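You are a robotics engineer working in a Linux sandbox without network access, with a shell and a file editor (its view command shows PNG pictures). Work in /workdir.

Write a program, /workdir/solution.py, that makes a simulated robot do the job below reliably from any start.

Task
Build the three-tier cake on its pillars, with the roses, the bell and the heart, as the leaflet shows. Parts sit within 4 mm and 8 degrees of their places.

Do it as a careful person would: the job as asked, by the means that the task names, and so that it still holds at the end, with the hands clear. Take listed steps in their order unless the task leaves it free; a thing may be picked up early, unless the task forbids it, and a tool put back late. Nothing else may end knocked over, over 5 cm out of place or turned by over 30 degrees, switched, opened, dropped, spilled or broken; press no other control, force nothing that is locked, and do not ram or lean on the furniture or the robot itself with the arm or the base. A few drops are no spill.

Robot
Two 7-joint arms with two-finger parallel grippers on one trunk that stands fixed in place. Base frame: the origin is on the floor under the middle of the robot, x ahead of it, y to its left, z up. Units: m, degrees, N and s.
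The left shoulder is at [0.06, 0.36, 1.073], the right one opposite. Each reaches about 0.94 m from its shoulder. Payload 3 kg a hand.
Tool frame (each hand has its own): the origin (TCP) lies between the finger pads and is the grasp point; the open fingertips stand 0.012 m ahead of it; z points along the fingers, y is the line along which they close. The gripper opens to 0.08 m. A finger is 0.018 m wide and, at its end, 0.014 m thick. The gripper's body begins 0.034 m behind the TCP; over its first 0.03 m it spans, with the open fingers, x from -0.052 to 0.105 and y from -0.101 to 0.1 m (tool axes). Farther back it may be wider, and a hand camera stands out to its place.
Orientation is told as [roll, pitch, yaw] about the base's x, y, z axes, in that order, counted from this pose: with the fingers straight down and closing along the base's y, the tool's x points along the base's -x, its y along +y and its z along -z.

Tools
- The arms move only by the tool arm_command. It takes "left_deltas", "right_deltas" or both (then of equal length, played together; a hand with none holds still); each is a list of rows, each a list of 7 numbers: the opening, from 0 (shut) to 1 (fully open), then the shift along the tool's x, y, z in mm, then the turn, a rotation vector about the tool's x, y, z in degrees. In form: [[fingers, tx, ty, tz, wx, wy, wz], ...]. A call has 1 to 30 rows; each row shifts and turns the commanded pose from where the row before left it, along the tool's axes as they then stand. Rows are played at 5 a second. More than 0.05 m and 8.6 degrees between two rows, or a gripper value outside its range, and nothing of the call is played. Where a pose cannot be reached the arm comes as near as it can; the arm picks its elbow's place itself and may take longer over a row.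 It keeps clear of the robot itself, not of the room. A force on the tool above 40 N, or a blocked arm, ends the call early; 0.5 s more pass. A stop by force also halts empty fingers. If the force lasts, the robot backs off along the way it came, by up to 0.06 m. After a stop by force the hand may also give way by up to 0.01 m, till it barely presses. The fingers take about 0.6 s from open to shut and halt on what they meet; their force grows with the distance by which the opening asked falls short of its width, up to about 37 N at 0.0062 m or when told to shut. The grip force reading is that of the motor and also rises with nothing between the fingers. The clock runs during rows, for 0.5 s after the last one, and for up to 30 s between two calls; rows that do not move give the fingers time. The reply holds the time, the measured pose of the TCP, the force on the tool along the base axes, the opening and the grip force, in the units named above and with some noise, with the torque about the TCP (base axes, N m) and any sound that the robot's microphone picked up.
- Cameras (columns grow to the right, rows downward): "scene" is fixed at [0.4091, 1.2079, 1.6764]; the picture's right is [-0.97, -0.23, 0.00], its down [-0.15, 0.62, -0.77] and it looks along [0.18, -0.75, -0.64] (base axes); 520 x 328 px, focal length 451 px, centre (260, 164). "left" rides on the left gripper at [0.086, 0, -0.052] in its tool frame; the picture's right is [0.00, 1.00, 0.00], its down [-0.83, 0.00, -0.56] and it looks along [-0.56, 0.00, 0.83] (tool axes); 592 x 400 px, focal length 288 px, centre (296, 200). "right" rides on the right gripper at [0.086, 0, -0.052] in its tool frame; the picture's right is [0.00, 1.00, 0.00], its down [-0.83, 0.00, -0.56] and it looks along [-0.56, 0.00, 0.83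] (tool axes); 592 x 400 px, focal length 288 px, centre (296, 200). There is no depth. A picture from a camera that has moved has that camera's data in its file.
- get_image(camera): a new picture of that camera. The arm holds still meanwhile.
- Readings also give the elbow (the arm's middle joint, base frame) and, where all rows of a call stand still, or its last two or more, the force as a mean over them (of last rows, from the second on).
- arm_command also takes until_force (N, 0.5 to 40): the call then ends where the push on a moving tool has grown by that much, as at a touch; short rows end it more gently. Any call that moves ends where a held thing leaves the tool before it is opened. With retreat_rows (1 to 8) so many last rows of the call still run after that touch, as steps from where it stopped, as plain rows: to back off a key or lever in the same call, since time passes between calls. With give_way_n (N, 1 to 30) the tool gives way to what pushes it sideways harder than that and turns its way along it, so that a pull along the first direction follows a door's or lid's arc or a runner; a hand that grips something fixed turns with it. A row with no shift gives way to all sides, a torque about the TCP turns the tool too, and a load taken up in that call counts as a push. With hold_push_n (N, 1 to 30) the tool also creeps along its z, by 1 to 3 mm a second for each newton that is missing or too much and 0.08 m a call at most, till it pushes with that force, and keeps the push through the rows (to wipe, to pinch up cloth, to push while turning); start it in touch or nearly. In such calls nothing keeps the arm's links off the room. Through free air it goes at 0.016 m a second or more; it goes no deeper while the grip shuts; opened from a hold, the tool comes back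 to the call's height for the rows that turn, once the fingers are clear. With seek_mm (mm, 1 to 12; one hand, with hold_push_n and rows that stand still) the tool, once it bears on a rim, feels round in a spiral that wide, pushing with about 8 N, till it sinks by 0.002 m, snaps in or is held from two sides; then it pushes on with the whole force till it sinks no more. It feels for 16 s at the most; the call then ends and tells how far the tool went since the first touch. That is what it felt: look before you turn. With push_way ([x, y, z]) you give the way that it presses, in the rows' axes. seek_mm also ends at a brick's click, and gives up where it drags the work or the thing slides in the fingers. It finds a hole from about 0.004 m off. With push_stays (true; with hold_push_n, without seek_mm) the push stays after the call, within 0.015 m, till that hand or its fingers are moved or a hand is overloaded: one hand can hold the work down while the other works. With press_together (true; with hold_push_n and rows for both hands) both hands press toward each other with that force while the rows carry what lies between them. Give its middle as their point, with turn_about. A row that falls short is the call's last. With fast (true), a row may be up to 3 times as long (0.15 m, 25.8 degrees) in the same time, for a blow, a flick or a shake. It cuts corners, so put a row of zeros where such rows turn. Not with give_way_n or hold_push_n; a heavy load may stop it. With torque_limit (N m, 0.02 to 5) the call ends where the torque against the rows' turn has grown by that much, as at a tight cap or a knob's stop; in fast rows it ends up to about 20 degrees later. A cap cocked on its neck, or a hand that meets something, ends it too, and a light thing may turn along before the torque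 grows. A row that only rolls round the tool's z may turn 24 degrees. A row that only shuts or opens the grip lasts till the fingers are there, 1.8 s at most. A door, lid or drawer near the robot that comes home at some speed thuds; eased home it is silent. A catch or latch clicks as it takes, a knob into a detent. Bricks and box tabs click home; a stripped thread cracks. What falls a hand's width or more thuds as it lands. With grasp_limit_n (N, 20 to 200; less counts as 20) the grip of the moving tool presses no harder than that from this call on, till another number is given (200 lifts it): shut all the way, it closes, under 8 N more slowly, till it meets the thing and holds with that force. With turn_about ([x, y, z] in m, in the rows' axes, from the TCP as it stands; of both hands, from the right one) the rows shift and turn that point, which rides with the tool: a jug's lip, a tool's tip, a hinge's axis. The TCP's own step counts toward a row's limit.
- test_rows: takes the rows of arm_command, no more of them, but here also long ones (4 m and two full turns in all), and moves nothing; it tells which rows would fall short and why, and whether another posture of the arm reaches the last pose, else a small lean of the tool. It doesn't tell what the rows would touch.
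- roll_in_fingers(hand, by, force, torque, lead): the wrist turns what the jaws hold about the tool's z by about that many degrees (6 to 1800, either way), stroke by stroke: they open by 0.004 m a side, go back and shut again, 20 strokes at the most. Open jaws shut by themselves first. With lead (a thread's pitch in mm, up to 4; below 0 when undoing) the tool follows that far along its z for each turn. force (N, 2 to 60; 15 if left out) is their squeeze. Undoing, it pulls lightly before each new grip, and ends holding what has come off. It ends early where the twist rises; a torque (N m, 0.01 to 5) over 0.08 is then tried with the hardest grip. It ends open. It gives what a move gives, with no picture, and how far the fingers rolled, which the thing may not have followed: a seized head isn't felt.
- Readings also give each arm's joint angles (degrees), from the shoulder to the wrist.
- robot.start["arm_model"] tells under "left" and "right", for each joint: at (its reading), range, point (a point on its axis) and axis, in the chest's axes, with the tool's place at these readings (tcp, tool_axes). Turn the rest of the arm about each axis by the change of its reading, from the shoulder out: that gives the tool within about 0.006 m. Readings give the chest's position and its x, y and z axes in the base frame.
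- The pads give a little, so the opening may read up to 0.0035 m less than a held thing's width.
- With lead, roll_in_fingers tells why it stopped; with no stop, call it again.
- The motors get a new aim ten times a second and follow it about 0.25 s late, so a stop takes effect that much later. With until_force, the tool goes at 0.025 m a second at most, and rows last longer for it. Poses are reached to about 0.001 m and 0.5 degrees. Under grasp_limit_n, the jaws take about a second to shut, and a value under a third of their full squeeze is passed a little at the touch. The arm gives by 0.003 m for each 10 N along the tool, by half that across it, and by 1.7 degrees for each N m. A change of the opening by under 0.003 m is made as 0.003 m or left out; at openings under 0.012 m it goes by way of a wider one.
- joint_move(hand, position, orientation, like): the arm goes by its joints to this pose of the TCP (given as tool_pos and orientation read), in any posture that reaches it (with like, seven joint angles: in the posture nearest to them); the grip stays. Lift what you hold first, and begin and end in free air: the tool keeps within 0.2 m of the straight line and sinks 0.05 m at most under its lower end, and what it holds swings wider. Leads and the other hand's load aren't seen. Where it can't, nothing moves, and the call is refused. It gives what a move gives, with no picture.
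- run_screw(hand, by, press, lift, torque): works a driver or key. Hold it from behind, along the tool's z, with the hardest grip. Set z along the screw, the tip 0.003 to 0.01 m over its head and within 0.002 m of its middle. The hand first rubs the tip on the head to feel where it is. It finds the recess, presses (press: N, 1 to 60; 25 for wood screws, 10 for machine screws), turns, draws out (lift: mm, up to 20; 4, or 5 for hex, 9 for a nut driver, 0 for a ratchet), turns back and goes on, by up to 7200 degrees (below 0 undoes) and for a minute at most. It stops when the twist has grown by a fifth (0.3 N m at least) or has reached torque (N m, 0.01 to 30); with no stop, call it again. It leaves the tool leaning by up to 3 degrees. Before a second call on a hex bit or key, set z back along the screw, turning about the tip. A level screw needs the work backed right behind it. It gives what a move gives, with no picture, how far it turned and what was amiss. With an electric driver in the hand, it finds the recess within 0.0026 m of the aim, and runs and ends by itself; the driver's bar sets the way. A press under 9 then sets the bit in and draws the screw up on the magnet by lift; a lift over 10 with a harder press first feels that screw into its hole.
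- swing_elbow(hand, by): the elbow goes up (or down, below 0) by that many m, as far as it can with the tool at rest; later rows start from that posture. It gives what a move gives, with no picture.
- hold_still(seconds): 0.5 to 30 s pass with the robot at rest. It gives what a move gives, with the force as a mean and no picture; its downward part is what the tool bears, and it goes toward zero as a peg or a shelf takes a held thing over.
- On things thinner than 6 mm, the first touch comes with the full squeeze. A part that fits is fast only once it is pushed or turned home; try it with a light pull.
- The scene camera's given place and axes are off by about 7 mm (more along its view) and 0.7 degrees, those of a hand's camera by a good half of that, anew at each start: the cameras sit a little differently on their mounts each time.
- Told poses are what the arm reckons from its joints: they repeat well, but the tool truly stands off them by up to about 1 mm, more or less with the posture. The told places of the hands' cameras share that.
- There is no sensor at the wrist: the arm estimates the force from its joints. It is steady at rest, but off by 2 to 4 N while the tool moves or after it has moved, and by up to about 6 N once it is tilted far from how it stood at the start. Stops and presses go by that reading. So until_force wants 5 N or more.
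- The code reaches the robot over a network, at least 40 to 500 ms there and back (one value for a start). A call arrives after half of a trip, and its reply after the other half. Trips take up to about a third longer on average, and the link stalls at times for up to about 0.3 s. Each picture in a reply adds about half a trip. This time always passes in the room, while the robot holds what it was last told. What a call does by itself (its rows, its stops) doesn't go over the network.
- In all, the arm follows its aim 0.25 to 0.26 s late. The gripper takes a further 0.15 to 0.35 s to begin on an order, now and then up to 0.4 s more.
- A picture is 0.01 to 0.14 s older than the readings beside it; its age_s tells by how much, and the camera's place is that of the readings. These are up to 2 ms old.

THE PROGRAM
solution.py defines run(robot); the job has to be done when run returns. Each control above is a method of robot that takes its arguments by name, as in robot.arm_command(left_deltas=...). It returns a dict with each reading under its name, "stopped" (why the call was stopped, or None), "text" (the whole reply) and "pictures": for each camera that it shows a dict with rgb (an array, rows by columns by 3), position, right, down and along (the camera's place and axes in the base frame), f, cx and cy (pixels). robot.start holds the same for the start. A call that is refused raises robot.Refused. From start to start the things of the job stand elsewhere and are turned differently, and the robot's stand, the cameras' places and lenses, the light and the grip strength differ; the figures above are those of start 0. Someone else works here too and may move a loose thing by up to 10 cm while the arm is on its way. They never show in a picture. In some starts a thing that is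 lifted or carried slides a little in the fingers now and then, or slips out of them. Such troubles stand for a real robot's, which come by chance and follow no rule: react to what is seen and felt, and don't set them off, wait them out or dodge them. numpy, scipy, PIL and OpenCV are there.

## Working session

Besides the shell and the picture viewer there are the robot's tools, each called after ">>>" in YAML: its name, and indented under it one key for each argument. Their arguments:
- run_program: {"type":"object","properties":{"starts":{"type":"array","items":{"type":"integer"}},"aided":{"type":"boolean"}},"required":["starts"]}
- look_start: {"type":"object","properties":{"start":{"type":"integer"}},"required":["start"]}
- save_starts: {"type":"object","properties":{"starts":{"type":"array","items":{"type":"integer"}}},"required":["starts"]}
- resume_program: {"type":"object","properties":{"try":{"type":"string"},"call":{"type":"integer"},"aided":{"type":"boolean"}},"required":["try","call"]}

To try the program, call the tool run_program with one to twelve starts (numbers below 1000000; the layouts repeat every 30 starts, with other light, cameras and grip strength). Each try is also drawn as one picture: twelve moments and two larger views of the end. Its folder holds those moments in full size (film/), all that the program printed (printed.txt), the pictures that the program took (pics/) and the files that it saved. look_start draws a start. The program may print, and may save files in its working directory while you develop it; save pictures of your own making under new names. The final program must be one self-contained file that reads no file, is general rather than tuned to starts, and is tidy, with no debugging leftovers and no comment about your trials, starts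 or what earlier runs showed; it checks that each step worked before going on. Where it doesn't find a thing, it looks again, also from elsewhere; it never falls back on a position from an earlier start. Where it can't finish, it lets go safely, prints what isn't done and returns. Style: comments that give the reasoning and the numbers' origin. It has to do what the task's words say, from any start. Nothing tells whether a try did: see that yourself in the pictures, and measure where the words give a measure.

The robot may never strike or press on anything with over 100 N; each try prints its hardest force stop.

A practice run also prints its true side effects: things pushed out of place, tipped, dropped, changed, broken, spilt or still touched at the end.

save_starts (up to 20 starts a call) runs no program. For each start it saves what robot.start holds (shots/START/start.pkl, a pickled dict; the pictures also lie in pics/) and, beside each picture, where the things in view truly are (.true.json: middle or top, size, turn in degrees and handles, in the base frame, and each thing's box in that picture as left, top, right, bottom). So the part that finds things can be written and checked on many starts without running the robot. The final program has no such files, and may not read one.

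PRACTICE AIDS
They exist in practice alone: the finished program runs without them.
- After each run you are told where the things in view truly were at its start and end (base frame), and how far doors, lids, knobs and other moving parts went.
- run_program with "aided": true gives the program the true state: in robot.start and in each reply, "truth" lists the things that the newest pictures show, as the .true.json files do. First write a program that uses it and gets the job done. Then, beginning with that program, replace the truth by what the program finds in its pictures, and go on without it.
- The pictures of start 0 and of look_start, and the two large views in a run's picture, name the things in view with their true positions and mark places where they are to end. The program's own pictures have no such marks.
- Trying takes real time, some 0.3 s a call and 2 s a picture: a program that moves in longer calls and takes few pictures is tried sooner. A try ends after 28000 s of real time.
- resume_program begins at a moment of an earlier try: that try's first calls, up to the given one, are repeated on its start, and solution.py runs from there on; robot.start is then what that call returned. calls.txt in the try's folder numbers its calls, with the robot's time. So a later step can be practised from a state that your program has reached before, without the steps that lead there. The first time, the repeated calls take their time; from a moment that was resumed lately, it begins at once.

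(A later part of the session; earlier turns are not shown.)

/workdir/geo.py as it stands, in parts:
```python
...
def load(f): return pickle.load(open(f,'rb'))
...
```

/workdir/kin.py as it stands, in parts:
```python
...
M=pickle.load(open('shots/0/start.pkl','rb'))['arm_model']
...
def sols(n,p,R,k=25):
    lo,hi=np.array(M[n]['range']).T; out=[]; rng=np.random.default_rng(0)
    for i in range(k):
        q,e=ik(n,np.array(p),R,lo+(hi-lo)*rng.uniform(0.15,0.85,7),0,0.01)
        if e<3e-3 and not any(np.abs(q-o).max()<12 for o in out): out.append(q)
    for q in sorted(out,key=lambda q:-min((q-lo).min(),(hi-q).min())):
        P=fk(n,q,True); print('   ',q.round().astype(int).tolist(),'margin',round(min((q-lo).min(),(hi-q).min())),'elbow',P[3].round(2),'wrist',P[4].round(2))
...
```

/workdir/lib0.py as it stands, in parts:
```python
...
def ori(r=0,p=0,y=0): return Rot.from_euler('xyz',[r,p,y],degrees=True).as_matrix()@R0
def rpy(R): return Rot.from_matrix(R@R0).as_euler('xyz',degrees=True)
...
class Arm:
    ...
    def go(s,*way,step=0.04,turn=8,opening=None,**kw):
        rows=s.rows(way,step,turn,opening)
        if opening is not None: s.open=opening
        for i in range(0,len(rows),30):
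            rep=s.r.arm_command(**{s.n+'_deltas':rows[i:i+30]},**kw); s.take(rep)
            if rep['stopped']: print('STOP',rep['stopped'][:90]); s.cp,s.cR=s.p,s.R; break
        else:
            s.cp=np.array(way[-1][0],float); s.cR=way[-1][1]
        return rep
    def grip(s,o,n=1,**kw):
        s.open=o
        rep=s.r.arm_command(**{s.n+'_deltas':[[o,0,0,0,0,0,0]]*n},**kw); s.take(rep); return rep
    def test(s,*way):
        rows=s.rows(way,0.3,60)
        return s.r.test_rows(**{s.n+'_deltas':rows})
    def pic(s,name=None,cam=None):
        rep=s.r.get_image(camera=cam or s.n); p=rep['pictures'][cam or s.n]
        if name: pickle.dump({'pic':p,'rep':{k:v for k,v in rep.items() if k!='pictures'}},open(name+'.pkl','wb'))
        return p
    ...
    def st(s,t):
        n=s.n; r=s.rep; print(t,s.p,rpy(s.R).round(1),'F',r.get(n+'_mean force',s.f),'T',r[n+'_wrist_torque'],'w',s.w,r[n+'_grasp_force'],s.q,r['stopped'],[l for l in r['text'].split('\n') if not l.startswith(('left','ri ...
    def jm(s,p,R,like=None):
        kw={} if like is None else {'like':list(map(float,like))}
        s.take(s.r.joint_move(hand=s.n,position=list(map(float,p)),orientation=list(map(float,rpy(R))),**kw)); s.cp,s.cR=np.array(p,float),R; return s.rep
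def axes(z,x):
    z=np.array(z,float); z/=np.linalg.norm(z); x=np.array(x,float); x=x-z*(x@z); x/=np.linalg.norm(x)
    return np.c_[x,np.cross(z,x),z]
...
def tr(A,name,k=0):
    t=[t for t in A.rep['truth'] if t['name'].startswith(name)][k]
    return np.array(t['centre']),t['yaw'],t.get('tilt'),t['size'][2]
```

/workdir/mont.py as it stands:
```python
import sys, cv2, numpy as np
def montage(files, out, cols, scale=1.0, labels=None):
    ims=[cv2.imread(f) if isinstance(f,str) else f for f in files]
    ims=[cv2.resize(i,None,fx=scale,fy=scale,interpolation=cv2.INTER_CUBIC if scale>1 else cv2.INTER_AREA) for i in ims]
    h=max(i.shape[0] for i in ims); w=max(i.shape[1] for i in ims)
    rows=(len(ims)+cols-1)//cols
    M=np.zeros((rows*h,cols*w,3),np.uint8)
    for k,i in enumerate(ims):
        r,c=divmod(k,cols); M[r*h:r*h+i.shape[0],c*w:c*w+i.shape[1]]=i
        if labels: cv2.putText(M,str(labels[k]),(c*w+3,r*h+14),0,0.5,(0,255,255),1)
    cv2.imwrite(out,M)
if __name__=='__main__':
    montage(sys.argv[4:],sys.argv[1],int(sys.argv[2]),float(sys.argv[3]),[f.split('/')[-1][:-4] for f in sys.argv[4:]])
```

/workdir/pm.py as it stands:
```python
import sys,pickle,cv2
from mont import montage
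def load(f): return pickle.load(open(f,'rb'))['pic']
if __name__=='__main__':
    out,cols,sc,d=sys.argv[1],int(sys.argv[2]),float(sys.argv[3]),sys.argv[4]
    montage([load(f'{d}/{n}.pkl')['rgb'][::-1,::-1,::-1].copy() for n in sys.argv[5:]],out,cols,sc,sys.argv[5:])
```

View /workdir/v/a.png

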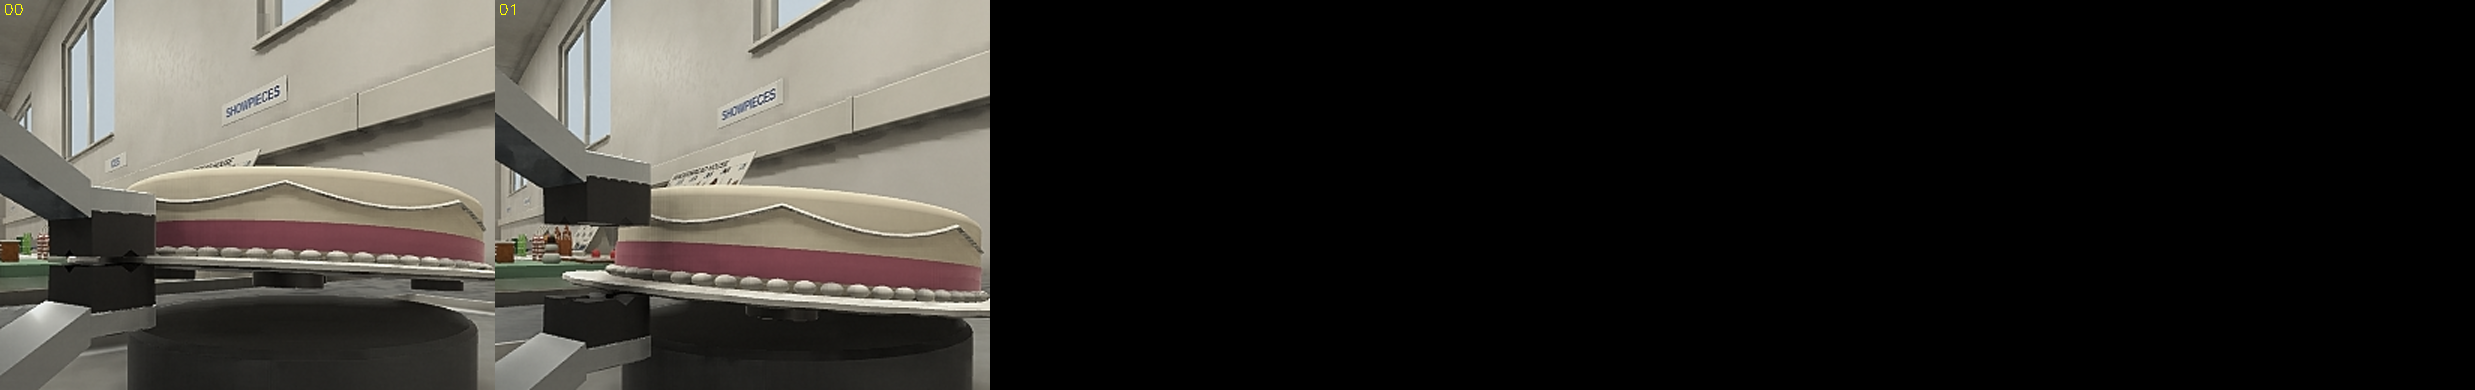

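```bash
cd /workdir; cat > t4.py <<'E'
from kin import *
import json,glob
def fork(h,p=30):
    h,p=np.radians([h,p]); z=[np.cos(h)*np.cos(p),np.sin(h)*np.cos(p),-np.sin(p)]
    return axes(z,[0,0,1])
if __name__=='__main__':
    print(M['left']['range'],M['right']['range'])
    for s in range(30):
        T=json.load(open(glob.glob(f'shots/{s}/pics/*scene.true.json')[0]))['things']
        g=lambda n:[t for t in T if t['name'].startswith(n)][0]
        print(s,[ (g(n)['centre'][:2],g(n)['yaw']+90) for n in ('bottom','middle')],end=' ' if s%2==0 else '\n')
    for name,n,c,z,h,d in [('pickR','right',[0.58,0.42],0.765,60,0.067),('placeR','right',[0.765,0.235],0.85,50,0.067),('pickL','left',[0.58,0.42],0.765,-85,0.067),('placeL','left',[0.765,0.235],0.85,-95,0.067)]:
        print(name); sols(n,[c[0]-d*np.cos(np.radians(h)),c[1]-d*np.sin(np.radians(h)),z],fork(h),10)
E
python3 t4.py
```

```text
[[-164.0, 164.0], [-99.0, 99.0], [-164.0, 164.0], [6.0, 174.0], [-164.0, 164.0], [-33.0, 179.0], [-209.0, 119.0]] [[-164.0, 164.0], [-99.0, 99.0], [-164.0, 164.0], [6.0, 174.0], [-164.0, 164.0], [-33.0, 179.0], [-209.0, 119.0]]
0 [([0.716, 0.183], 3.0), ([0.647, 0.536], 1.0)] 1 [([0.738, 0.193], -9.0), ([0.708, 0.578], 11.0)]
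2 [([0.712, 0.213], -5.0), ([0.757, 0.578], -6.0)] 3 [([0.759, 0.196], 2.0), ([0.686, 0.544], 2.0)]
4 [([0.729, 0.196], 6.0), ([0.661, 0.566], 2.0)] 5 [([0.746, 0.196], -6.0), ([0.724, 0.6], -13.0)]
6 [([0.717, 0.214], -9.0), ([0.755, 0.588], -4.0)] 7 [([0.727, 0.2], -9.0), ([0.659, 0.594], 2.0)]
8 [([0.746, 0.221], 3.0), ([0.755, 0.576], -6.0)] 9 [([0.746, 0.209], 1.0), ([0.787, 0.554], 10.0)]
10 [([0.734, 0.204], 13.0), ([0.672, 0.56], -3.0)] 11 [([0.736, 0.226], 5.0), ([0.701, 0.575], 20.0)]
12 [([0.726, 0.225], 4.0), ([0.646, 0.594], 3.0)] 13 [([0.719, 0.188], -6.0), ([0.728, 0.597], 3.0)]
14 [([0.748, 0.233], -2.0), ([0.712, 0.589], 7.0)] 15 [([0.735, 0.214], -8.0), ([0.724, 0.563], -4.0)]
16 [([0.742, 0.186], 7.0), ([0.685, 0.586], 10.0)] 17 [([0.715, 0.208], -15.0), ([0.712, 0.59], -9.0)]
18 [([0.73, 0.215], 3.0), ([0.782, 0.604], -17.0)] 19 [([0.745, 0.204], 14.0), ([0.664, 0.59], 10.0)]
20 [([0.747, 0.235], -2.0), ([0.661, 0.569], 4.0)] 21 [([0.761, 0.201], 3.0), ([0.705, 0.556], 3.0)]
22 [([0.746, 0.192], 0.0), ([0.768, 0.584], 9.0)] 23 [([0.745, 0.206], -3.0), ([0.702, 0.557], -10.0)]
24 [([0.743, 0.218], -1.0), ([0.672, 0.57], 21.0)] 25 [([0.765, 0.182], 2.0), ([0.718, 0.537], 14.0)]
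26 [([0.73, 0.197], -3.0), ([0.672, 0.537], 22.0)] 27 [([0.757, 0.196], 1.0), ([0.65, 0.52], 3.0)]
28 [([0.715, 0.194], -9.0), ([0.742, 0.598], -16.0)] 29 [([0.723, 0.192], 4.0), ([0.69, 0.528], -1.0)]
pickR
    [51, 89, 1, 44, -32, -14, -154] margin 10 elbow [ 0.26 -0.11  1.  ] wrist [0.47 0.15 0.8 ]
    [65, 90, -8, 30, 98, 0, 91] margin 9 elbow [ 0.21 -0.08  0.99] wrist [0.38 0.25 0.87]
placeR
    [39, 66, 8, 56, 112, 3, 57] margin 33 elbow [ 0.3  -0.15  1.13] wrist [0.57 0.11 0.99]
    [16, 78, 30, 52, -102, -6, -117] margin 21 elbow [ 0.36 -0.23  1.07] wrist [ 0.65 -0.02  0.92]
    [28, 72, 6, 61, -58, -17, -139] margin 16 elbow [ 0.34 -0.2   1.09] wrist [ 0.63 -0.02  0.9 ]
pickL
    [-27, 45, -3, 107, 57, 76, 25] margin 54 elbow [0.31 0.49 1.24] wrist [0.52 0.62 0.94]
placeL
    [-5, 58, -6, 70, 63, 84, 50] margin 41 elbow [0.37 0.39 1.17] wrist [0.72 0.46 1.  ]
```

```bash
cd /workdir; cat >> lib0.py <<'E'
def fork(h,p=30):
    h,p=np.radians([h,p]); z=[np.cos(h)*np.cos(p),np.sin(h)*np.cos(p),-np.sin(p)]
    return axes(z,[0,0,1])
def hd(h): return np.array([np.cos(np.radians(h)),np.sin(np.radians(h)),0])
E
cat > main.py <<'E'
def run(robot):
    L=Arm(robot,'left'); R=Arm(robot,'right')
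    # hand underside: lower a level hand (camera up) on the bare table, left of the tray
    L.go(([0.6,0.6,1.0],ori())); L.go(([0.66,0.78,0.92],fork(20,45))); L.st('a')
    for p in (30,20,10):
        L.go(([0.68,0.80,0.80],fork(20,p)),opening=1); L.go(([0.68,0.80,0.74],fork(20,p)),until_force=6,step=0.004); L.st('touch%d'%p)
    L.go(([0.66,0.78,0.92],fork(20,30)))
    c=tr(L,'top')[0]; m=tr(L,'middle')[0]
    # push the middle riser from the left
    F=fork(-90,30); P=m+[0,0.085,0]; P[2]=0.764
    L.go((P+[0,0.05,0.12],F),opening=0.5); L.go((P+[0,0.0,0]-F[:,2]*0.04,F)); L.st('b'); L.go((P,F),step=0.005); L.pic('a')
    for k in range(1,6):
        L.go((P-[0,0.008*k,0],F),step=0.004); print(L.p,tr(L,'middle'),tr(L,'top'),L.f)
    L.pic('b')
    L.go((L.cp-F[:,2]*0.06,F))
    # reach of the right fork
    R.go(([0.45,0.0,0.95],fork(50,30))); R.st('r')
    for h in (45,56,70,80):
        for p in (30,35):
            ok=[]
            for D in (0.86,0.87,0.88,0.89,0.90,0.91):
                t=R.test(([0.06+D*np.cos(np.radians(57)),-0.36+D*np.sin(np.radians(57)),0.765],fork(h,p)))['text']
                if 'every row' in t: ok.append(D)
            print(h,p,ok,t[-200:] if h==56 else '')
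E
cat lib0.py main.py > solution.py
```

```text
(no output)
```

>>> run_program:
  starts: [0]
  aided: true

```text
start 0: the program ran to its end; ended at 51 s after 69 calls; force stops 0; side effects: none; picture: runs/016_start0/film.png
truly, at the start (base frame, m): bottom cake tier middle [0.716, 0.183, 0.773], turned -87.0 degrees; middle cake tier middle [0.647, 0.536, 0.794], turned -89.0 degrees; top cake tier middle [0.783, 0.438, 0.792], turned -89.0 degrees; large sugar rose middle [0.603, -0.013, 0.766], turned -89.0 degrees; small sugar rose middle [0.66, -0.011, 0.764], turned -89.0 degrees; short pillar middle [0.776, -0.008, 0.78], turned -89.0 degrees; long pillar middle [0.836, -0.007, 0.789], turned -89.0 degrees; large sugar rose middle [0.604, -0.075, 0.766], turned -89.0 degrees; small sugar rose middle [0.661, -0.073, 0.764], turned -89.0 degrees; short pillar middle [0.777, -0.07, 0.78], turned -89.0 degrees; long pillar middle [0.837, -0.069, 0.789], turned -89.0 degrees; large sugar rose middle [0.605, -0.137, 0.766], turned -89.0 degrees; small sugar rose middle [0.662, -0.135, 0.764], turned -89.0 degrees; short pillar middle [0.778, -0.132, 0.78], turned -89.0 degrees; long pillar middle [0.838, -0.131, 0.789], turned -89.0 degrees; large sugar rose middle [0.607, -0.199, 0.766], turned -89.0 degrees
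truly, at the end (base frame, m): bottom cake tier middle [0.716, 0.183, 0.773], turned -87.0 degrees; middle cake tier middle [0.647, 0.536, 0.794], turned -89.0 degrees; top cake tier middle [0.783, 0.438, 0.792], turned -89.0 degrees; large sugar rose middle [0.603, -0.013, 0.766], turned -89.0 degrees; small sugar rose middle [0.66, -0.011, 0.764], turned -89.0 degrees; short pillar middle [0.776, -0.008, 0.78], turned -89.0 degrees; long pillar middle [0.836, -0.007, 0.789], turned -89.0 degrees; large sugar rose middle [0.604, -0.075, 0.766], turned -89.0 degrees; small sugar rose middle [0.661, -0.073, 0.764], turned -89.0 degrees; short pillar middle [0.777, -0.07, 0.78], turned -89.0 degrees; long pillar middle [0.837, -0.069, 0.789], turned -89.0 degrees; large sugar rose middle [0.605, -0.137, 0.766], turned -89.0 degrees; small sugar rose middle [0.662, -0.135, 0.764], turned -89.0 degrees; short pillar middle [0.778, -0.132, 0.78], turned -89.0 degrees; long pillar middle [0.838, -0.131, 0.789], turned -89.0 degrees; large sugar rose middle [0.607, -0.199, 0.766], turned -89.0 degrees
0.3] T [-0.02, 0.03, -0.09] w 0.0799 0.1 [-66.7, 76.0, 34.1, 91.5, -22.4, -32.8, -208.0] stopped in row 4 (left hand): the force on the tool changed by as much as was asked; the commanded pose now lies on the row's line, as far along as the tool got ["stopped in row 4 (left hand): the force on the tool changed by as much as was asked; the commanded pose now lies on the row's line, as far along as the tool got"]
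STOP stopped in row 3 (left hand): the force on the tool changed by as much as was asked; the c
touch10 [0.6806 0.8024 0.7657] [  -0.    63.3 -160.2] F [-1.5  0.2  1. ] T [-0.05, -0.05, -0.08] w 0.0799 0.0 [-66.6, 76.3, 33.9, 91.1, -23.2, -33.2, -207.4] stopped in row 3 (left hand): the force on the tool changed by as much as was asked; the commanded pose now lies on the row's line, as far along as the tool got ["stopped in row 3 (left hand): the force on the tool changed by as much as was asked; the commanded pose now lies on the row's line, as far along as the tool got"]
b [0.6607 0.7437 0.8774] [ -0.4  59.9 167.6] F [-1.4  1.9 -0.9] T [-0.09, 0.01, -0.14] w 0.04 0.0 [-104.0, 98.8, 76.2, 103.6, -77.0, 21.2, -208.8] None []
[0.7014 0.7346 0.8572] (array([0.647, 0.536, 0.794]), -89.0, 0, 0.053) (array([0.783, 0.438, 0.792]), -89.0, 0, 0.049) [-0.3  2.7 -0.9]
[0.7096 0.7332 0.8571] (array([0.647, 0.536, 0.794]), -89.0, 0, 0.053) (array([0.783, 0.438, 0.792]), -89.0, 0, 0.049) [-0.6  2.7 -1.5]
[0.7172 0.7318 0.8564] (array([0.647, 0.536, 0.794]), -89.0, 0, 0.053) (array([0.783, 0.438, 0.792]), -89.0, 0, 0.049) [-0.7  2.2 -1.7]
[0.7245 0.7301 0.8571] (array([0.647, 0.536, 0.794]), -89.0, 0, 0.053) (array([0.783, 0.438, 0.792]), -89.0, 0, 0.049) [ 0.3  1.4 -1.6]
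[0.7322 0.7285 0.8572] (array([0.647, 0.536, 0.794]), -89.0, 0, 0.053) (array([0.783, 0.438, 0.792]), -89.0, 0, 0.049) [-0.6  2.9 -2.5]
r [ 4.500e-01 -4.000e-04  9.509e-01] [   0.2   60.1 -129.9] F [-1.6 -1.3 -1.8] T [0.21, 0.29, 0.11] w 0.0799 0.0 [23.9, 2.5, 18.6, 140.4, 164.8, 23.3, 9.5] None []
45 30 [] 
45 35 [] 
56 30 [] right hand would fall short: row 1, 2 (row 1: joint 5 at its end (1 is at the shoulder); short by 0.228 m and 3.0 degrees; no clear posture reaches the last pose from here)
56 35 [] right hand would fall short: row 1, 2 (row 1: joint 5 at its end (1 is at the shoulder); short by 0.228 m and 4.0 degrees; no clear posture reaches the last pose from here)
70 30 [0.86, 0.87, 0.88] 
70 35 [0.86, 0.87, 0.88, 0.89] 
80 30 [0.86, 0.87, 0.88, 0.89] 
80 35 [0.86, 0.87, 0.88, 0.89]
```

```bash
cd /workdir; head -c 2500 runs/016_start0/printed.txt; python3 pm.py v/a.png 2 1 runs/016_start0 a b
```

```text
a [0.6603 0.7809 0.9205] [  -0.2   45.  -160.1] F [-0.9  1.8 -0.5] T [-0.12, -0.12, -0.18] w 0.0799 0.1 [-68.8, 42.7, 28.5, 103.7, -65.2, -4.6, -147.2] None []
STOP stopped in row 12 (left hand): the force on the tool changed by as much as was asked; the 
touch30 [0.6811 0.8011 0.7621] [  -0.5   60.  -160.7] F [-1.4  1.   0.4] T [-0.09, 0.02, -0.16] w 0.0799 0.0 [-58.5, 71.3, 21.9, 90.1, -26.8, -32.7, -191.7] stopped in row 12 (left hand): the force on the tool changed by as much as was asked; the commanded pose now lies on the row's line, as far along as the tool got ["stopped in row 12 (left hand): the force on the tool changed by as much as was asked; the commanded pose now lies on the row's line, as far along as the tool got"]
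STOP stopped in row 4 (left hand): the force on the tool changed by as much as was asked; the c
touch20 [0.6802 0.8017 0.7649] [ 1.000e-01  6.280e+01 -1.602e+02] F [-1.6  0.8  0.3] T [-0.02, 0.03, -0.09] w 0.0799 0.1 [-66.7, 76.0, 34.1, 91.5, -22.4, -32.8, -208.0] stopped in row 4 (left hand): the force on the tool changed by as much as was asked; the commanded pose now lies on the row's line, as far along as the tool got ["stopped in row 4 (left hand): the force on the tool changed by as much as was asked; the commanded pose now lies on the row's line, as far along as the tool got"]
STOP stopped in row 3 (left hand): the force on the tool changed by as much as was asked; the c
touch10 [0.6806 0.8024 0.7657] [  -0.    63.3 -160.2] F [-1.5  0.2  1. ] T [-0.05, -0.05, -0.08] w 0.0799 0.0 [-66.6, 76.3, 33.9, 91.1, -23.2, -33.2, -207.4] stopped in row 3 (left hand): the force on the tool changed by as much as was asked; the commanded pose now lies on the row's line, as far along as the tool got ["stopped in row 3 (left hand): the force on the tool changed by as much as was asked; the commanded pose now lies on the row's line, as far along as the tool got"]
b [0.6607 0.7437 0.8774] [ -0.4  59.9 167.6] F [-1.4  1.9 -0.9] T [-0.09, 0.01, -0.14] w 0.04 0.0 [-104.0, 98.8, 76.2, 103.6, -77.0, 21.2, -208.8] None []
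[0.7014 0.7346 0.8572] (array([0.647, 0.536, 0.794]), -89.0, 0, 0.053) (array([0.783, 0.438, 0.792]), -89.0, 0, 0.049) [-0.3  2.7 -0.9]
[0.7096 0.7332 0.8571] (array([0.647, 0.536, 0.794]), -89.0, 0, 0.053) (array([0.783, 0.438, 0.792]), -89.0, 0, 0.049) [-0.6  2.7 -1.5]
[0.7172 0.7318 0.8564] (array([0.647, 0.536, 0.794]), -89.0, 0, 0.053) (array([0.783, 0.438, 0.792]), -89.0, 0, 0.049) [-0.7  2.2 -1.7]
[0.7245 0.7301 0.8571] (a
```

View /workdir/v/a.png

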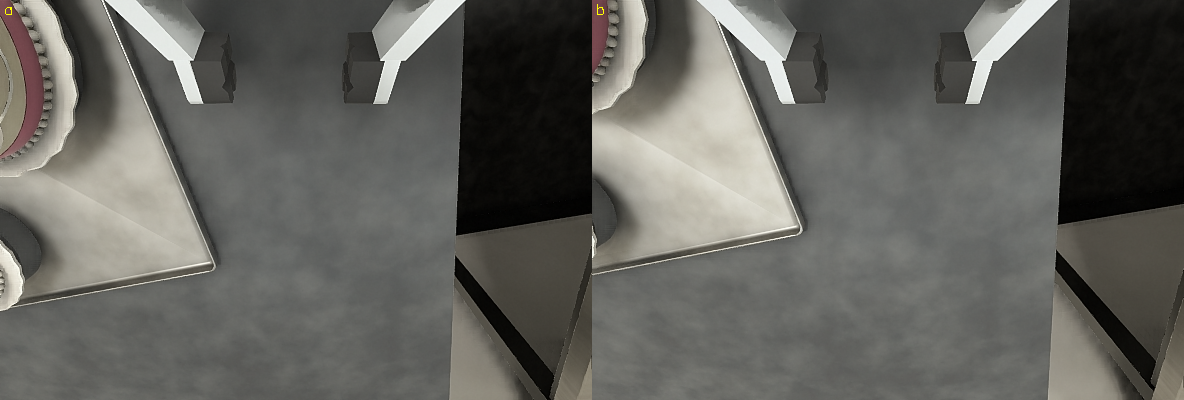

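```bash
cd /workdir; python3 - <<'E'
import re
s=open('lib0.py').read()
s=s.replace("""            s.cp=np.array(way[-1][0],float); s.cR=way[-1][1]
""","""            s.cp=np.array(way[-1][0],float); s.cR=way[-1][1]
            if np.linalg.norm(s.cp-s.p)>0.006 or np.degrees(Rot.from_matrix(s.cR.T@s.R).magnitude())>3:
                print('SHORT',s.n,s.cp,s.p,s.q); s.cp,s.cR=s.p,s.R
""").replace("print('STOP',rep['stopped'][:90])","print('STOP',rep['stopped'][:60])")
s=s.replace("""r['stopped'],[l for l in r['text'].split('\\n') if not l.startswith(('left','right','chest','clock'))])""","""[l[:60] for l in r['text'].split('\\n') if not l.startswith(('left','right','chest','clock','stopped'))])""")
open('lib0.py','w').write(s)
E
cat > main.py <<'E'
def run(robot):
    L=Arm(robot,'left'); R=Arm(robot,'right')
    L.go(([0.62,0.6,1.0],ori())); L.jm([0.62,0.74,0.92],fork(-85,45),like=[-27,45,-3,107,57,76,25]); L.st('a')
    for p in (40,30,20,12):
        L.go(([0.62,0.70,0.81],fork(-85,p)),opening=1); L.go(([0.62,0.70,0.74],fork(-85,p)),until_force=6,step=0.003); print(p,L.p,rpy(L.R).round(1),L.f,L.rep['left_wrist_torque'],L.q)
    L.go(([0.62,0.70,0.85],fork(-85,35)))
    c=tr(L,'top')[0]; m=tr(L,'middle')[0]
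    F=fork(-90,40); P=m+[0,0.085,0]; P[2]=0.769
    L.go((P-F[:,2]*0.04,F),opening=0.9);  L.go((P,F),step=0.005); L.pic('a')
    for k in range(1,8):
        L.go((P-[0,0.006*k,0.0005*k],F),step=0.004); print(L.p,tr(L,'middle'),tr(L,'top'),L.f)
    L.pic('b')
    L.go((L.cp-F[:,2]*0.06,F))
E
cat lib0.py main.py > solution.py
```

```text
(no output)
```

>>> run_program:
  starts: [0]
  aided: true

```text
start 0: the program ran to its end; ended at 41 s after 23 calls; force stops 0; side effects: none; picture: runs/017_start0/film.png
truly, at the start (base frame, m): bottom cake tier middle [0.716, 0.183, 0.773], turned -87.0 degrees; middle cake tier middle [0.647, 0.536, 0.794], turned -89.0 degrees; top cake tier middle [0.783, 0.438, 0.792], turned -89.0 degrees; large sugar rose middle [0.603, -0.013, 0.766], turned -89.0 degrees; small sugar rose middle [0.66, -0.011, 0.764], turned -89.0 degrees; short pillar middle [0.776, -0.008, 0.78], turned -89.0 degrees; long pillar middle [0.836, -0.007, 0.789], turned -89.0 degrees; large sugar rose middle [0.604, -0.075, 0.766], turned -89.0 degrees; small sugar rose middle [0.661, -0.073, 0.764], turned -89.0 degrees; short pillar middle [0.777, -0.07, 0.78], turned -89.0 degrees; long pillar middle [0.837, -0.069, 0.789], turned -89.0 degrees; large sugar rose middle [0.605, -0.137, 0.766], turned -89.0 degrees; small sugar rose middle [0.662, -0.135, 0.764], turned -89.0 degrees; short pillar middle [0.778, -0.132, 0.78], turned -89.0 degrees; long pillar middle [0.838, -0.131, 0.789], turned -89.0 degrees; large sugar rose middle [0.607, -0.199, 0.766], turned -89.0 degrees
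truly, at the end (base frame, m): bottom cake tier middle [0.716, 0.183, 0.773], turned -87.0 degrees; middle cake tier middle [0.647, 0.507, 0.794], turned -86.0 degrees; top cake tier middle [0.788, 0.425, 0.792], turned -86.0 degrees; large sugar rose middle [0.603, -0.013, 0.766], turned -89.0 degrees; small sugar rose middle [0.66, -0.011, 0.764], turned -89.0 degrees; short pillar middle [0.776, -0.008, 0.78], turned -89.0 degrees; long pillar middle [0.836, -0.007, 0.789], turned -89.0 degrees; large sugar rose middle [0.604, -0.075, 0.766], turned -89.0 degrees; small sugar rose middle [0.661, -0.073, 0.764], turned -89.0 degrees; short pillar middle [0.777, -0.07, 0.78], turned -89.0 degrees; long pillar middle [0.837, -0.069, 0.789], turned -89.0 degrees; large sugar rose middle [0.605, -0.137, 0.766], turned -89.0 degrees; small sugar rose middle [0.662, -0.135, 0.764], turned -89.0 degrees; short pillar middle [0.778, -0.132, 0.78], turned -89.0 degrees; long pillar middle [0.838, -0.131, 0.789], turned -89.0 degrees; large sugar rose middle [0.607, -0.199, 0.766], turned -89.0 degrees
a [0.6204 0.7405 0.9202] [-0.4 45.1 94.7] F [ 2.1  1.3 -1.8] T [-0.14, 0.14, -0.17] w 0.0799 0.0 [-50.4, 52.7, 10.3, 63.5, 26.5, 93.6, 47.4] []
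STOP stopped in row 21 (left hand): the force on the tool changed
40 [0.62   0.6993 0.7537] [ 0.1 50.1 95.1] [ 2.2  1.5 -1.2] [-0.21, 0.21, -0.11] [-48.5, 66.6, 10.3, 64.7, 28.8, 83.7, 41.1]
STOP stopped in row 18 (left hand): the force on the tool changed
30 [0.6201 0.6992 0.7616] [ 0.  59.8 95.1] [2.  2.1 0.2] [-0.1, 0.26, -0.1] [-50.8, 74.1, 12.7, 53.1, 31.4, 95.1, 42.9]
STOP stopped in row 15 (left hand): the force on the tool changed
20 [0.6203 0.6996 0.7725] [ 0.1 70.1 95.2] [ 0.3  2.1 -1.6] [-0.13, 0.22, -0.01] [-51.5, 90.7, 18.6, 26.2, 32.9, 111.7, 50.6]
SHORT left [0.62 0.7  0.81] [0.6178 0.6987 0.7819] [-51.9, 91.4, 20.0, 24.6, 32.8, 113.9, 51.7]
SHORT left [0.62 0.7  0.74] [0.6166 0.6976 0.7789] [-57.1, 91.5, 35.5, 29.7, 18.0, 110.5, 53.5]
12 [0.6166 0.6976 0.7789] [-0.2 72.5 94.8] [ 1.7  2.4 -0.8] [-0.07, 0.27, -0.06] [-57.1, 91.5, 35.5, 29.7, 18.0, 110.5, 53.5]
[0.6471 0.6152 0.7686] (array([0.647, 0.536, 0.794]), -89.0, 0, 0.053) (array([0.783, 0.438, 0.792]), -89.0, 0, 0.049) [ 1.9  2.6 -1.5]
[0.6469 0.6098 0.7679] (array([0.647, 0.535, 0.794]), -89.0, 0, 0.053) (array([0.783, 0.438, 0.792]), -89.0, 0, 0.049) [ 1.2  2.9 -1.6]
[0.6472 0.6036 0.7674] (array([0.647, 0.53 , 0.794]), -89.0, 0, 0.053) (array([0.783, 0.438, 0.792]), -89.0, 0, 0.049) [ 0.8  1.9 -1.2]
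[0.6464 0.5987 0.7672] (array([0.647, 0.525, 0.795]), -89.0, 0, 0.053) (array([0.784, 0.437, 0.792]), -89.0, 0, 0.049) [-0.1  4.5 -0.4]
[0.6467 0.5927 0.7665] (array([0.647, 0.52 , 0.794]), -88.0, 0, 0.053) (array([0.785, 0.433, 0.792]), -88.0, 0, 0.049) [-0.4  4.8 -0.9]
[0.6467 0.5863 0.7654] (array([0.647, 0.514, 0.794]), -87.0, 0, 0.053) (array([0.786, 0.429, 0.792]), -87.0, 0, 0.049) [ 0.3  5.  -0.9]
[0.6468 0.5801 0.7648] (array([0.647, 0.507, 0.794]), -86.0, 0, 0.053) (array([0.788, 0.425, 0.792]), -86.0, 0, 0.049) [ 0.6  4.8 -0.7]
```

```bash
cd /workdir; head -c 900 runs/017_start0/printed.txt; python3 pm.py v/a.png 2 1 runs/017_start0 a b
```

```text
a [0.6204 0.7405 0.9202] [-0.4 45.1 94.7] F [ 2.1  1.3 -1.8] T [-0.14, 0.14, -0.17] w 0.0799 0.0 [-50.4, 52.7, 10.3, 63.5, 26.5, 93.6, 47.4] []
STOP stopped in row 21 (left hand): the force on the tool changed
40 [0.62   0.6993 0.7537] [ 0.1 50.1 95.1] [ 2.2  1.5 -1.2] [-0.21, 0.21, -0.11] [-48.5, 66.6, 10.3, 64.7, 28.8, 83.7, 41.1]
STOP stopped in row 18 (left hand): the force on the tool changed
30 [0.6201 0.6992 0.7616] [ 0.  59.8 95.1] [2.  2.1 0.2] [-0.1, 0.26, -0.1] [-50.8, 74.1, 12.7, 53.1, 31.4, 95.1, 42.9]
STOP stopped in row 15 (left hand): the force on the tool changed
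20 [0.6203 0.6996 0.7725] [ 0.1 70.1 95.2] [ 0.3  2.1 -1.6] [-0.13, 0.22, -0.01] [-51.5, 90.7, 18.6, 26.2, 32.9, 111.7, 50.6]
SHORT left [0.62 0.7  0.81] [0.6178 0.6987 0.7819] [-51.9, 91.4, 20.0, 24.6, 32.8, 113.9, 51.7]
SHORT left [0.62 0.7  0.74] [0.6166 0.6976 0.7789] [-57.1, 91.5, 35.5, 29.7, 18.0, 110.5, 5
```

View /workdir/v/a.png

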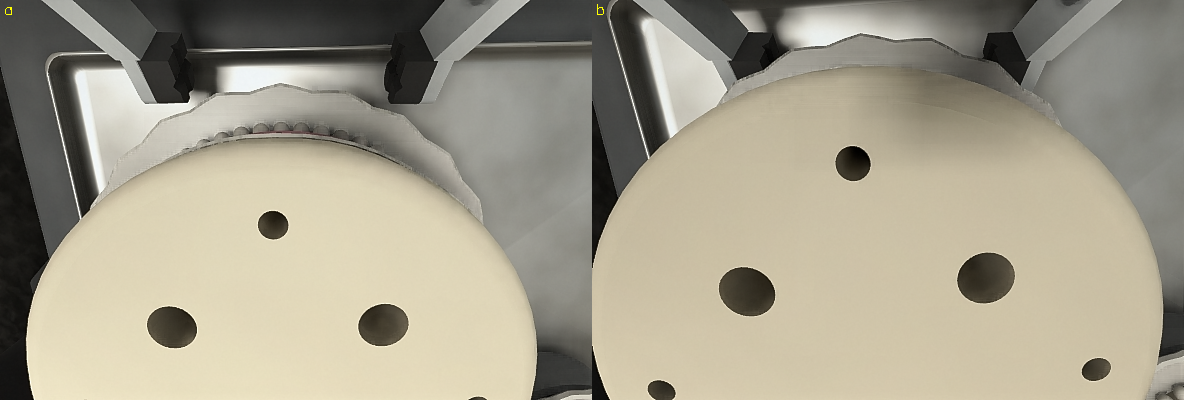

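```bash
cd /workdir; cat > main.py <<'E'
def T(A,i):
    t=A.rep['truth'][i]; return np.array(t['centre']),t['yaw'],t['tilt'],t['foot_top_z']
def rot(a): return Rot.from_euler('z',a,degrees=True).as_matrix()
def settle(L,P,R):
    L.go((P,R),step=0.02)
    for i in range(3):
        e=np.array(P)-L.p
        if np.linalg.norm(e[:2])<0.0004: break
        L.go((L.cp+e*[1,1,0],R))
def run(robot):
    L=Arm(robot,'left'); R=Arm(robot,'right')
    R.go(([0.35,-0.45,1.1],ori()))
    print([t['name'][:7] for t in L.rep['truth']])
    c=T(L,7)[0]; Y=ori(0,0,0)
    L.go(([c[0],c[1],0.9],Y),opening=0.6); L.go(([c[0],c[1],0.779],Y),step=0.02); L.grip(0,1,grasp_limit_n=20)
    L.go(([0.47,0.015,0.779],Y),step=0.008); L.st('drag'); print(T(L,7),T(L,3),T(L,6),T(L,14))
    L.grip(0.6); L.go(([0.47,0.015,0.9],Y)); print(T(L,7)); L.go(([0.55,-0.02,0.98],Y)); L.pic('foam')
    C,cy,_,_=T(L,0); M,my,_,_=T(L,1)
    for i,z,op,H in [(3,0.779,0.6,C+rot(cy+90)@[-0.072,0,0]),(6,0.818,0.5,C+rot(cy+90)@[0.036,0.036,0]),(4,0.777,0.5,M+rot(my+90)@[-0.0475,0,0]),(5,0.802,0.5,M+rot(my+90)@[0.0235,0.0235,0])]:
        c,yaw,_,_=T(L,i); Y=ori(0,0,yaw+90); top=0.807 if i in(3,6) else 0.821
        L.go(([c[0],c[1],0.93],Y),opening=op); settle(L,[c[0],c[1],z+0.04],Y); L.go(([c[0],c[1],z],Y),step=0.01); L.grip(0,1,grasp_limit_n=20)
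        L.go(([c[0],c[1],z+0.03],Y),step=0.01); L.go(([c[0],c[1],0.96],Y)); L.go(([H[0],H[1],0.96],Y))
        off=T(L,i)[0]-L.p; print('held',i,off.round(4),T(L,i),L.w)
        zt=top+(z-0.744)
        settle(L,[H[0]-off[0],H[1]-off[1],zt+0.004],Y); L.pic('h%d'%i)
        L.go((L.cp-[0,0,0.075],Y),step=0.005,until_force=6); print(' in',L.p[2]-zt,L.f,T(L,i),H.round(4))
        L.grip(op); L.go((L.cp+[0,0,0.06],Y),step=0.02); print(' left',T(L,i),T(L,0),T(L,1)); L.go(([*L.cp[:2],0.96],Y))
    L.pic('e')
E
cat lib0.py main.py > solution.py
```

```text
(no output)
```

>>> run_program:
  starts: [0]
  aided: true

```text
start 0: the program ran to its end; ended at 124 s after 79 calls; force stops 2, the hardest at 40 N; side effects: none; picture: runs/018_start0/film.png
truly, at the start (base frame, m): bottom cake tier middle [0.716, 0.183, 0.773], turned -87.0 degrees; middle cake tier middle [0.647, 0.536, 0.794], turned -89.0 degrees; top cake tier middle [0.783, 0.438, 0.792], turned -89.0 degrees; large sugar rose middle [0.603, -0.013, 0.766], turned -89.0 degrees; small sugar rose middle [0.66, -0.011, 0.764], turned -89.0 degrees; short pillar middle [0.776, -0.008, 0.78], turned -89.0 degrees; long pillar middle [0.836, -0.007, 0.789], turned -89.0 degrees; large sugar rose middle [0.604, -0.075, 0.766], turned -89.0 degrees; small sugar rose middle [0.661, -0.073, 0.764], turned -89.0 degrees; short pillar middle [0.777, -0.07, 0.78], turned -89.0 degrees; long pillar middle [0.837, -0.069, 0.789], turned -89.0 degrees; large sugar rose middle [0.605, -0.137, 0.766], turned -89.0 degrees; small sugar rose middle [0.662, -0.135, 0.764], turned -89.0 degrees; short pillar middle [0.778, -0.132, 0.78], turned -89.0 degrees; long pillar middle [0.838, -0.131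, 0.789], turned -89.0 degrees; large sugar rose middle [0.607, -0.199, 0.766], turned -89.0 degrees
truly, at the end (base frame, m): bottom cake tier middle [0.716, 0.183, 0.773], turned -87.0 degrees; middle cake tier middle [0.647, 0.536, 0.794], turned -89.0 degrees; top cake tier middle [0.783, 0.438, 0.792], turned -89.0 degrees; large sugar rose middle [0.644, 0.18, 0.806], turned -117.0 degrees; small sugar rose middle [0.599, 0.535, 0.819], turned -104.0 degrees; short pillar middle [0.67, 0.559, 0.821], turned -105.0 degrees; long pillar middle [0.749, 0.221, 0.802], turned -105.0 degrees; large sugar rose middle [0.472, 0.013, 0.765], turned -89.0 degrees; small sugar rose middle [0.528, -0.001, 0.764], turned -104.0 degrees; short pillar middle [0.641, -0.029, 0.78], turned -104.0 degrees; long pillar middle [0.698, -0.041, 0.79], turned -104.0 degrees; large sugar rose middle [0.458, -0.047, 0.766], turned -104.0 degrees; small sugar rose middle [0.513, -0.061, 0.764], turned -104.0 degrees; short pillar middle [0.626, -0.089, 0.78], turned -104.0 degrees; long pillar middle [0.682, -0.103, 0.79], turned -104.0 degrees; large sugar rose middle [0.442, -0.107, 0.766], turned -104.0 degrees
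['bottom ', 'middle ', 'top cak', 'large s', 'small s', 'short p', 'long pi', 'large s', 'small s', 'short p', 'long pi', 'large s', 'small s', 'short p', 'long pi', 'large s']
drag [0.4706 0.0144 0.7792] [-0.2 -0.1 -0.1] F [ 4.  -3.   0.5] T [0.09, 0.05, 0.04] w 0.03 17.1 [29.7, 29.4, 9.1, 128.4, -11.4, 22.7, 48.0] []
(array([0.472, 0.014, 0.766]), -89.0, 6, [0.743, 0.789]) (array([0.488, 0.074, 0.766]), -104.0, 2, [0.743, 0.788]) (array([0.713, 0.019, 0.79 ]), -104.0, 3, [0.743, 0.836]) (array([ 0.682, -0.103,  0.79 ]), -104.0, 3, [0.743, 0.836])
(array([0.472, 0.013, 0.765]), -89.0, 7, [0.741, 0.789])
held 3 [ 0.0006  0.     -0.0115] (array([0.645, 0.18 , 0.948]), -115.0, 2, [0.925, 0.97]) 0.0292
STOP stopped in row 7 (left hand): the force on the tool passed i
 in -0.02320000000000011 [-1.2 -0.8  1.6] (array([0.644, 0.18 , 0.807]), -117.0, 0, [0.785, 0.829]) [0.6441 0.1792 0.773 ]
 left (array([0.644, 0.18 , 0.806]), -117.0, 0, [0.785, 0.828]) (array([0.716, 0.183, 0.773]), -87.0, 0, [0.74, 0.807]) (array([0.647, 0.536, 0.794]), -89.0, 0, [0.768, 0.821])
held 6 [ 0.0004 -0.0007 -0.0273] (array([0.751, 0.219, 0.933]), -104.0, 3, [0.887, 0.979]) 0.02
STOP stopped in row 14 (left hand): the force on the tool changed
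 in -0.05600000000000005 [-1.2  0.6 -0.1] (array([0.749, 0.221, 0.803]), -105.0, 0, [0.758, 0.849]) [0.7501 0.2208 0.773 ]
 left (array([0.749, 0.221, 0.802]), -105.0, 0, [0.757, 0.848]) (array([0.716, 0.183, 0.773]), -87.0, 0, [0.74, 0.807]) (array([0.647, 0.536, 0.794]), -89.0, 0, [0.768, 0.821])
held 4 [ 0.0021 -0.0006 -0.0133] (array([0.602, 0.536, 0.948]), -104.0, 2, [0.928, 0.969]) 0.0218
STOP stopped in row 7 (left hand): the force on the tool passed i
 in -0.021599999999999953 [-1.5 -0.4  0.5] (array([0.599, 0.535, 0.82 ]), -104.0, 2, [0.799, 0.84]) [0.5995 0.5352 0.794 ]
 left (array([0.599, 0.535, 0.819]), -104.0, 0, [0.799, 0.839]) (array([0.716, 0.183, 0.773]), -87.0, 0, [0.74, 0.807]) (array([0.647, 0.536, 0.794]), -90.0, 0, [0.768, 0.821])
held 5 [-0.0004  0.0001 -0.0224] (array([0.671, 0.56 , 0.937]), -104.0, 0, [0.901, 0.973]) 0.017
STOP stopped in row 11 (left hand): the force on the tool changed
 in -0.037699999999999956 [-0.4  0.1 -0.1] (array([0.67 , 0.56 , 0.823]), -105.0, 0, [0.787, 0.859]) [0.6701 0.5599 0.794 ]
 left (array([0.67 , 0.559, 0.821]), -105.0, 0, [0.785, 0.857]) (array([0.716, 0.183, 0.773]), -87.0, 0, [0.74, 0.807]) (array([0.647, 0.536, 0.794]), -89.0, 0, [0.768, 0.821])
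```

```bash
cd /workdir; head -c 1200 runs/018_start0/printed.txt; python3 pm.py v/a.png 3 0.9 runs/018_start0 foam h3 h6 h4 h5 e
```

```text
['bottom ', 'middle ', 'top cak', 'large s', 'small s', 'short p', 'long pi', 'large s', 'small s', 'short p', 'long pi', 'large s', 'small s', 'short p', 'long pi', 'large s']
drag [0.4706 0.0144 0.7792] [-0.2 -0.1 -0.1] F [ 4.  -3.   0.5] T [0.09, 0.05, 0.04] w 0.03 17.1 [29.7, 29.4, 9.1, 128.4, -11.4, 22.7, 48.0] []
(array([0.472, 0.014, 0.766]), -89.0, 6, [0.743, 0.789]) (array([0.488, 0.074, 0.766]), -104.0, 2, [0.743, 0.788]) (array([0.713, 0.019, 0.79 ]), -104.0, 3, [0.743, 0.836]) (array([ 0.682, -0.103,  0.79 ]), -104.0, 3, [0.743, 0.836])
(array([0.472, 0.013, 0.765]), -89.0, 7, [0.741, 0.789])
held 3 [ 0.0006  0.     -0.0115] (array([0.645, 0.18 , 0.948]), -115.0, 2, [0.925, 0.97]) 0.0292
STOP stopped in row 7 (left hand): the force on the tool passed i
 in -0.02320000000000011 [-1.2 -0.8  1.6] (array([0.644, 0.18 , 0.807]), -117.0, 0, [0.785, 0.829]) [0.6441 0.1792 0.773 ]
 left (array([0.644, 0.18 , 0.806]), -117.0, 0, [0.785, 0.828]) (array([0.716, 0.183, 0.773]), -87.0, 0, [0.74, 0.807]) (array([0.647, 0.536, 0.794]), -89.0, 0, [0.768, 0.821])
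held 6 [ 0.0004 -0.0007 -0.0273] (array([0.751, 0.219, 0.933]), -104.0, 3, [0.887, 0.979]) 0.02
STOP stopped in row 14 (left 
```

View /workdir/v/a.png

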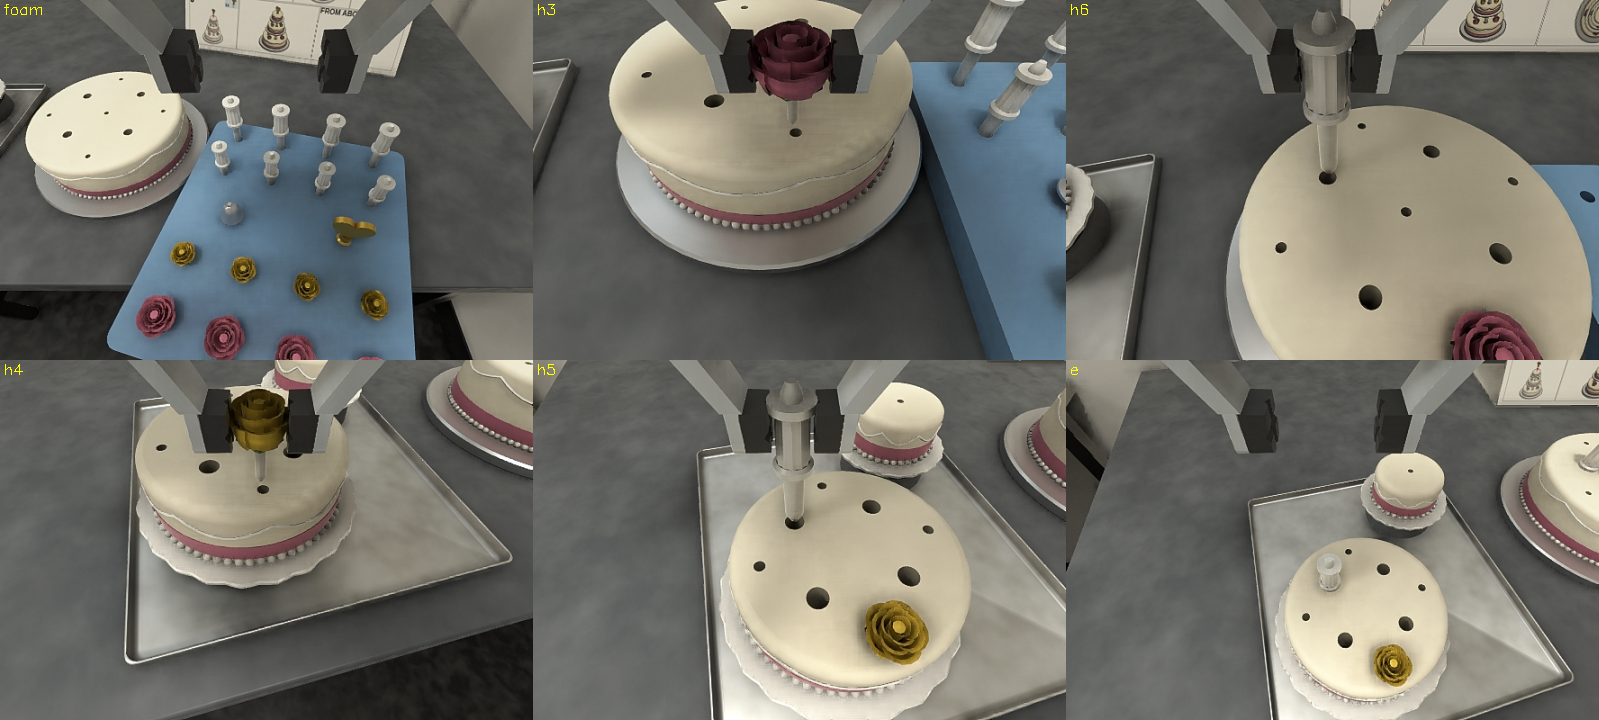

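```bash
cd /workdir; cat > t5.py <<'E'
from kin import *
from lib0 import fork,hd
def P(c,z,h,d): return np.r_[np.array(c)-d*hd(h)[:2],z]
for name,n,c,z,h,d in [('M pickR','right',[0.53,0.44],0.767,80,0.069),('M placeR','right',[0.765,0.235],0.86,45,0.069),('T pickR','right',[0.595,0.37],0.767,30,0.046),('T placeR','right',[0.765,0.235],0.95,65,0.046),
  ('M pickL','left',[0.53,0.44],0.767,-60,0.069),('M placeL','left',[0.765,0.235],0.86,-95,0.069),('T pickL','left',[0.595,0.37],0.767,-115,0.046),('T placeL','left',[0.765,0.235],0.95,-80,0.046)]:
    print(name); sols(n,P(c,z,h,d),fork(h,40),12)
E
python3 t5.py
```

```text
M pickR
    [63, 77, -7, 50, 82, 19, 92] margin 22 elbow [ 0.22 -0.07  1.06] wrist [0.4  0.23 0.9 ]
    [29, 92, 51, 54, -50, 9, -198] margin 7 elbow [ 0.3  -0.15  1.01] wrist [0.45 0.17 0.84]
M placeR
    [17, 68, 27, 66, -75, 4, -135] margin 31 elbow [ 0.36 -0.23  1.12] wrist [0.62 0.   0.95]
    [59, 66, -23, 65, 89, 11, 110] margin 9 elbow [ 0.25 -0.1   1.13] wrist [0.53 0.12 0.97]
T pickR
    [55, 76, -2, 51, -72, 18, -91] margin 23 elbow [ 0.25 -0.09  1.07] wrist [0.46 0.19 0.9 ]
    [-102, -84, 140, 58, 6, 6, -130] margin 15 elbow [ 0.18 -0.06  1.04] wrist [0.42 0.19 0.86]
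T placeR
    [55, 61, -31, 60, 84, 36, 103] margin 16 elbow [ 0.27 -0.13  1.16] wrist [0.6  0.07 1.07]
    [2, 80, 66, 62, -58, 25, -194] margin 15 elbow [ 0.37 -0.27  1.09] wrist [0.64 0.01 1.02]
M pickL
    [-41, 30, 9, 134, 72, 48, 22] margin 40 elbow [0.24 0.5  1.31] wrist [0.41 0.58 0.96]
M placeL
    [3, 53, -15, 74, 62, 80, 51] margin 46 elbow [0.36 0.36 1.2 ] wrist [0.71 0.43 1.04]
T pickL
    [-12, 49, -5, 94, 40, 80, 25] margin 50 elbow [0.34 0.43 1.22] wrist [0.63 0.52 0.96]
T placeL
    [22, 39, -33, 93, 76, 75, 57] margin 60 elbow [0.31 0.31 1.27] wrist [0.66 0.39 1.12]
```

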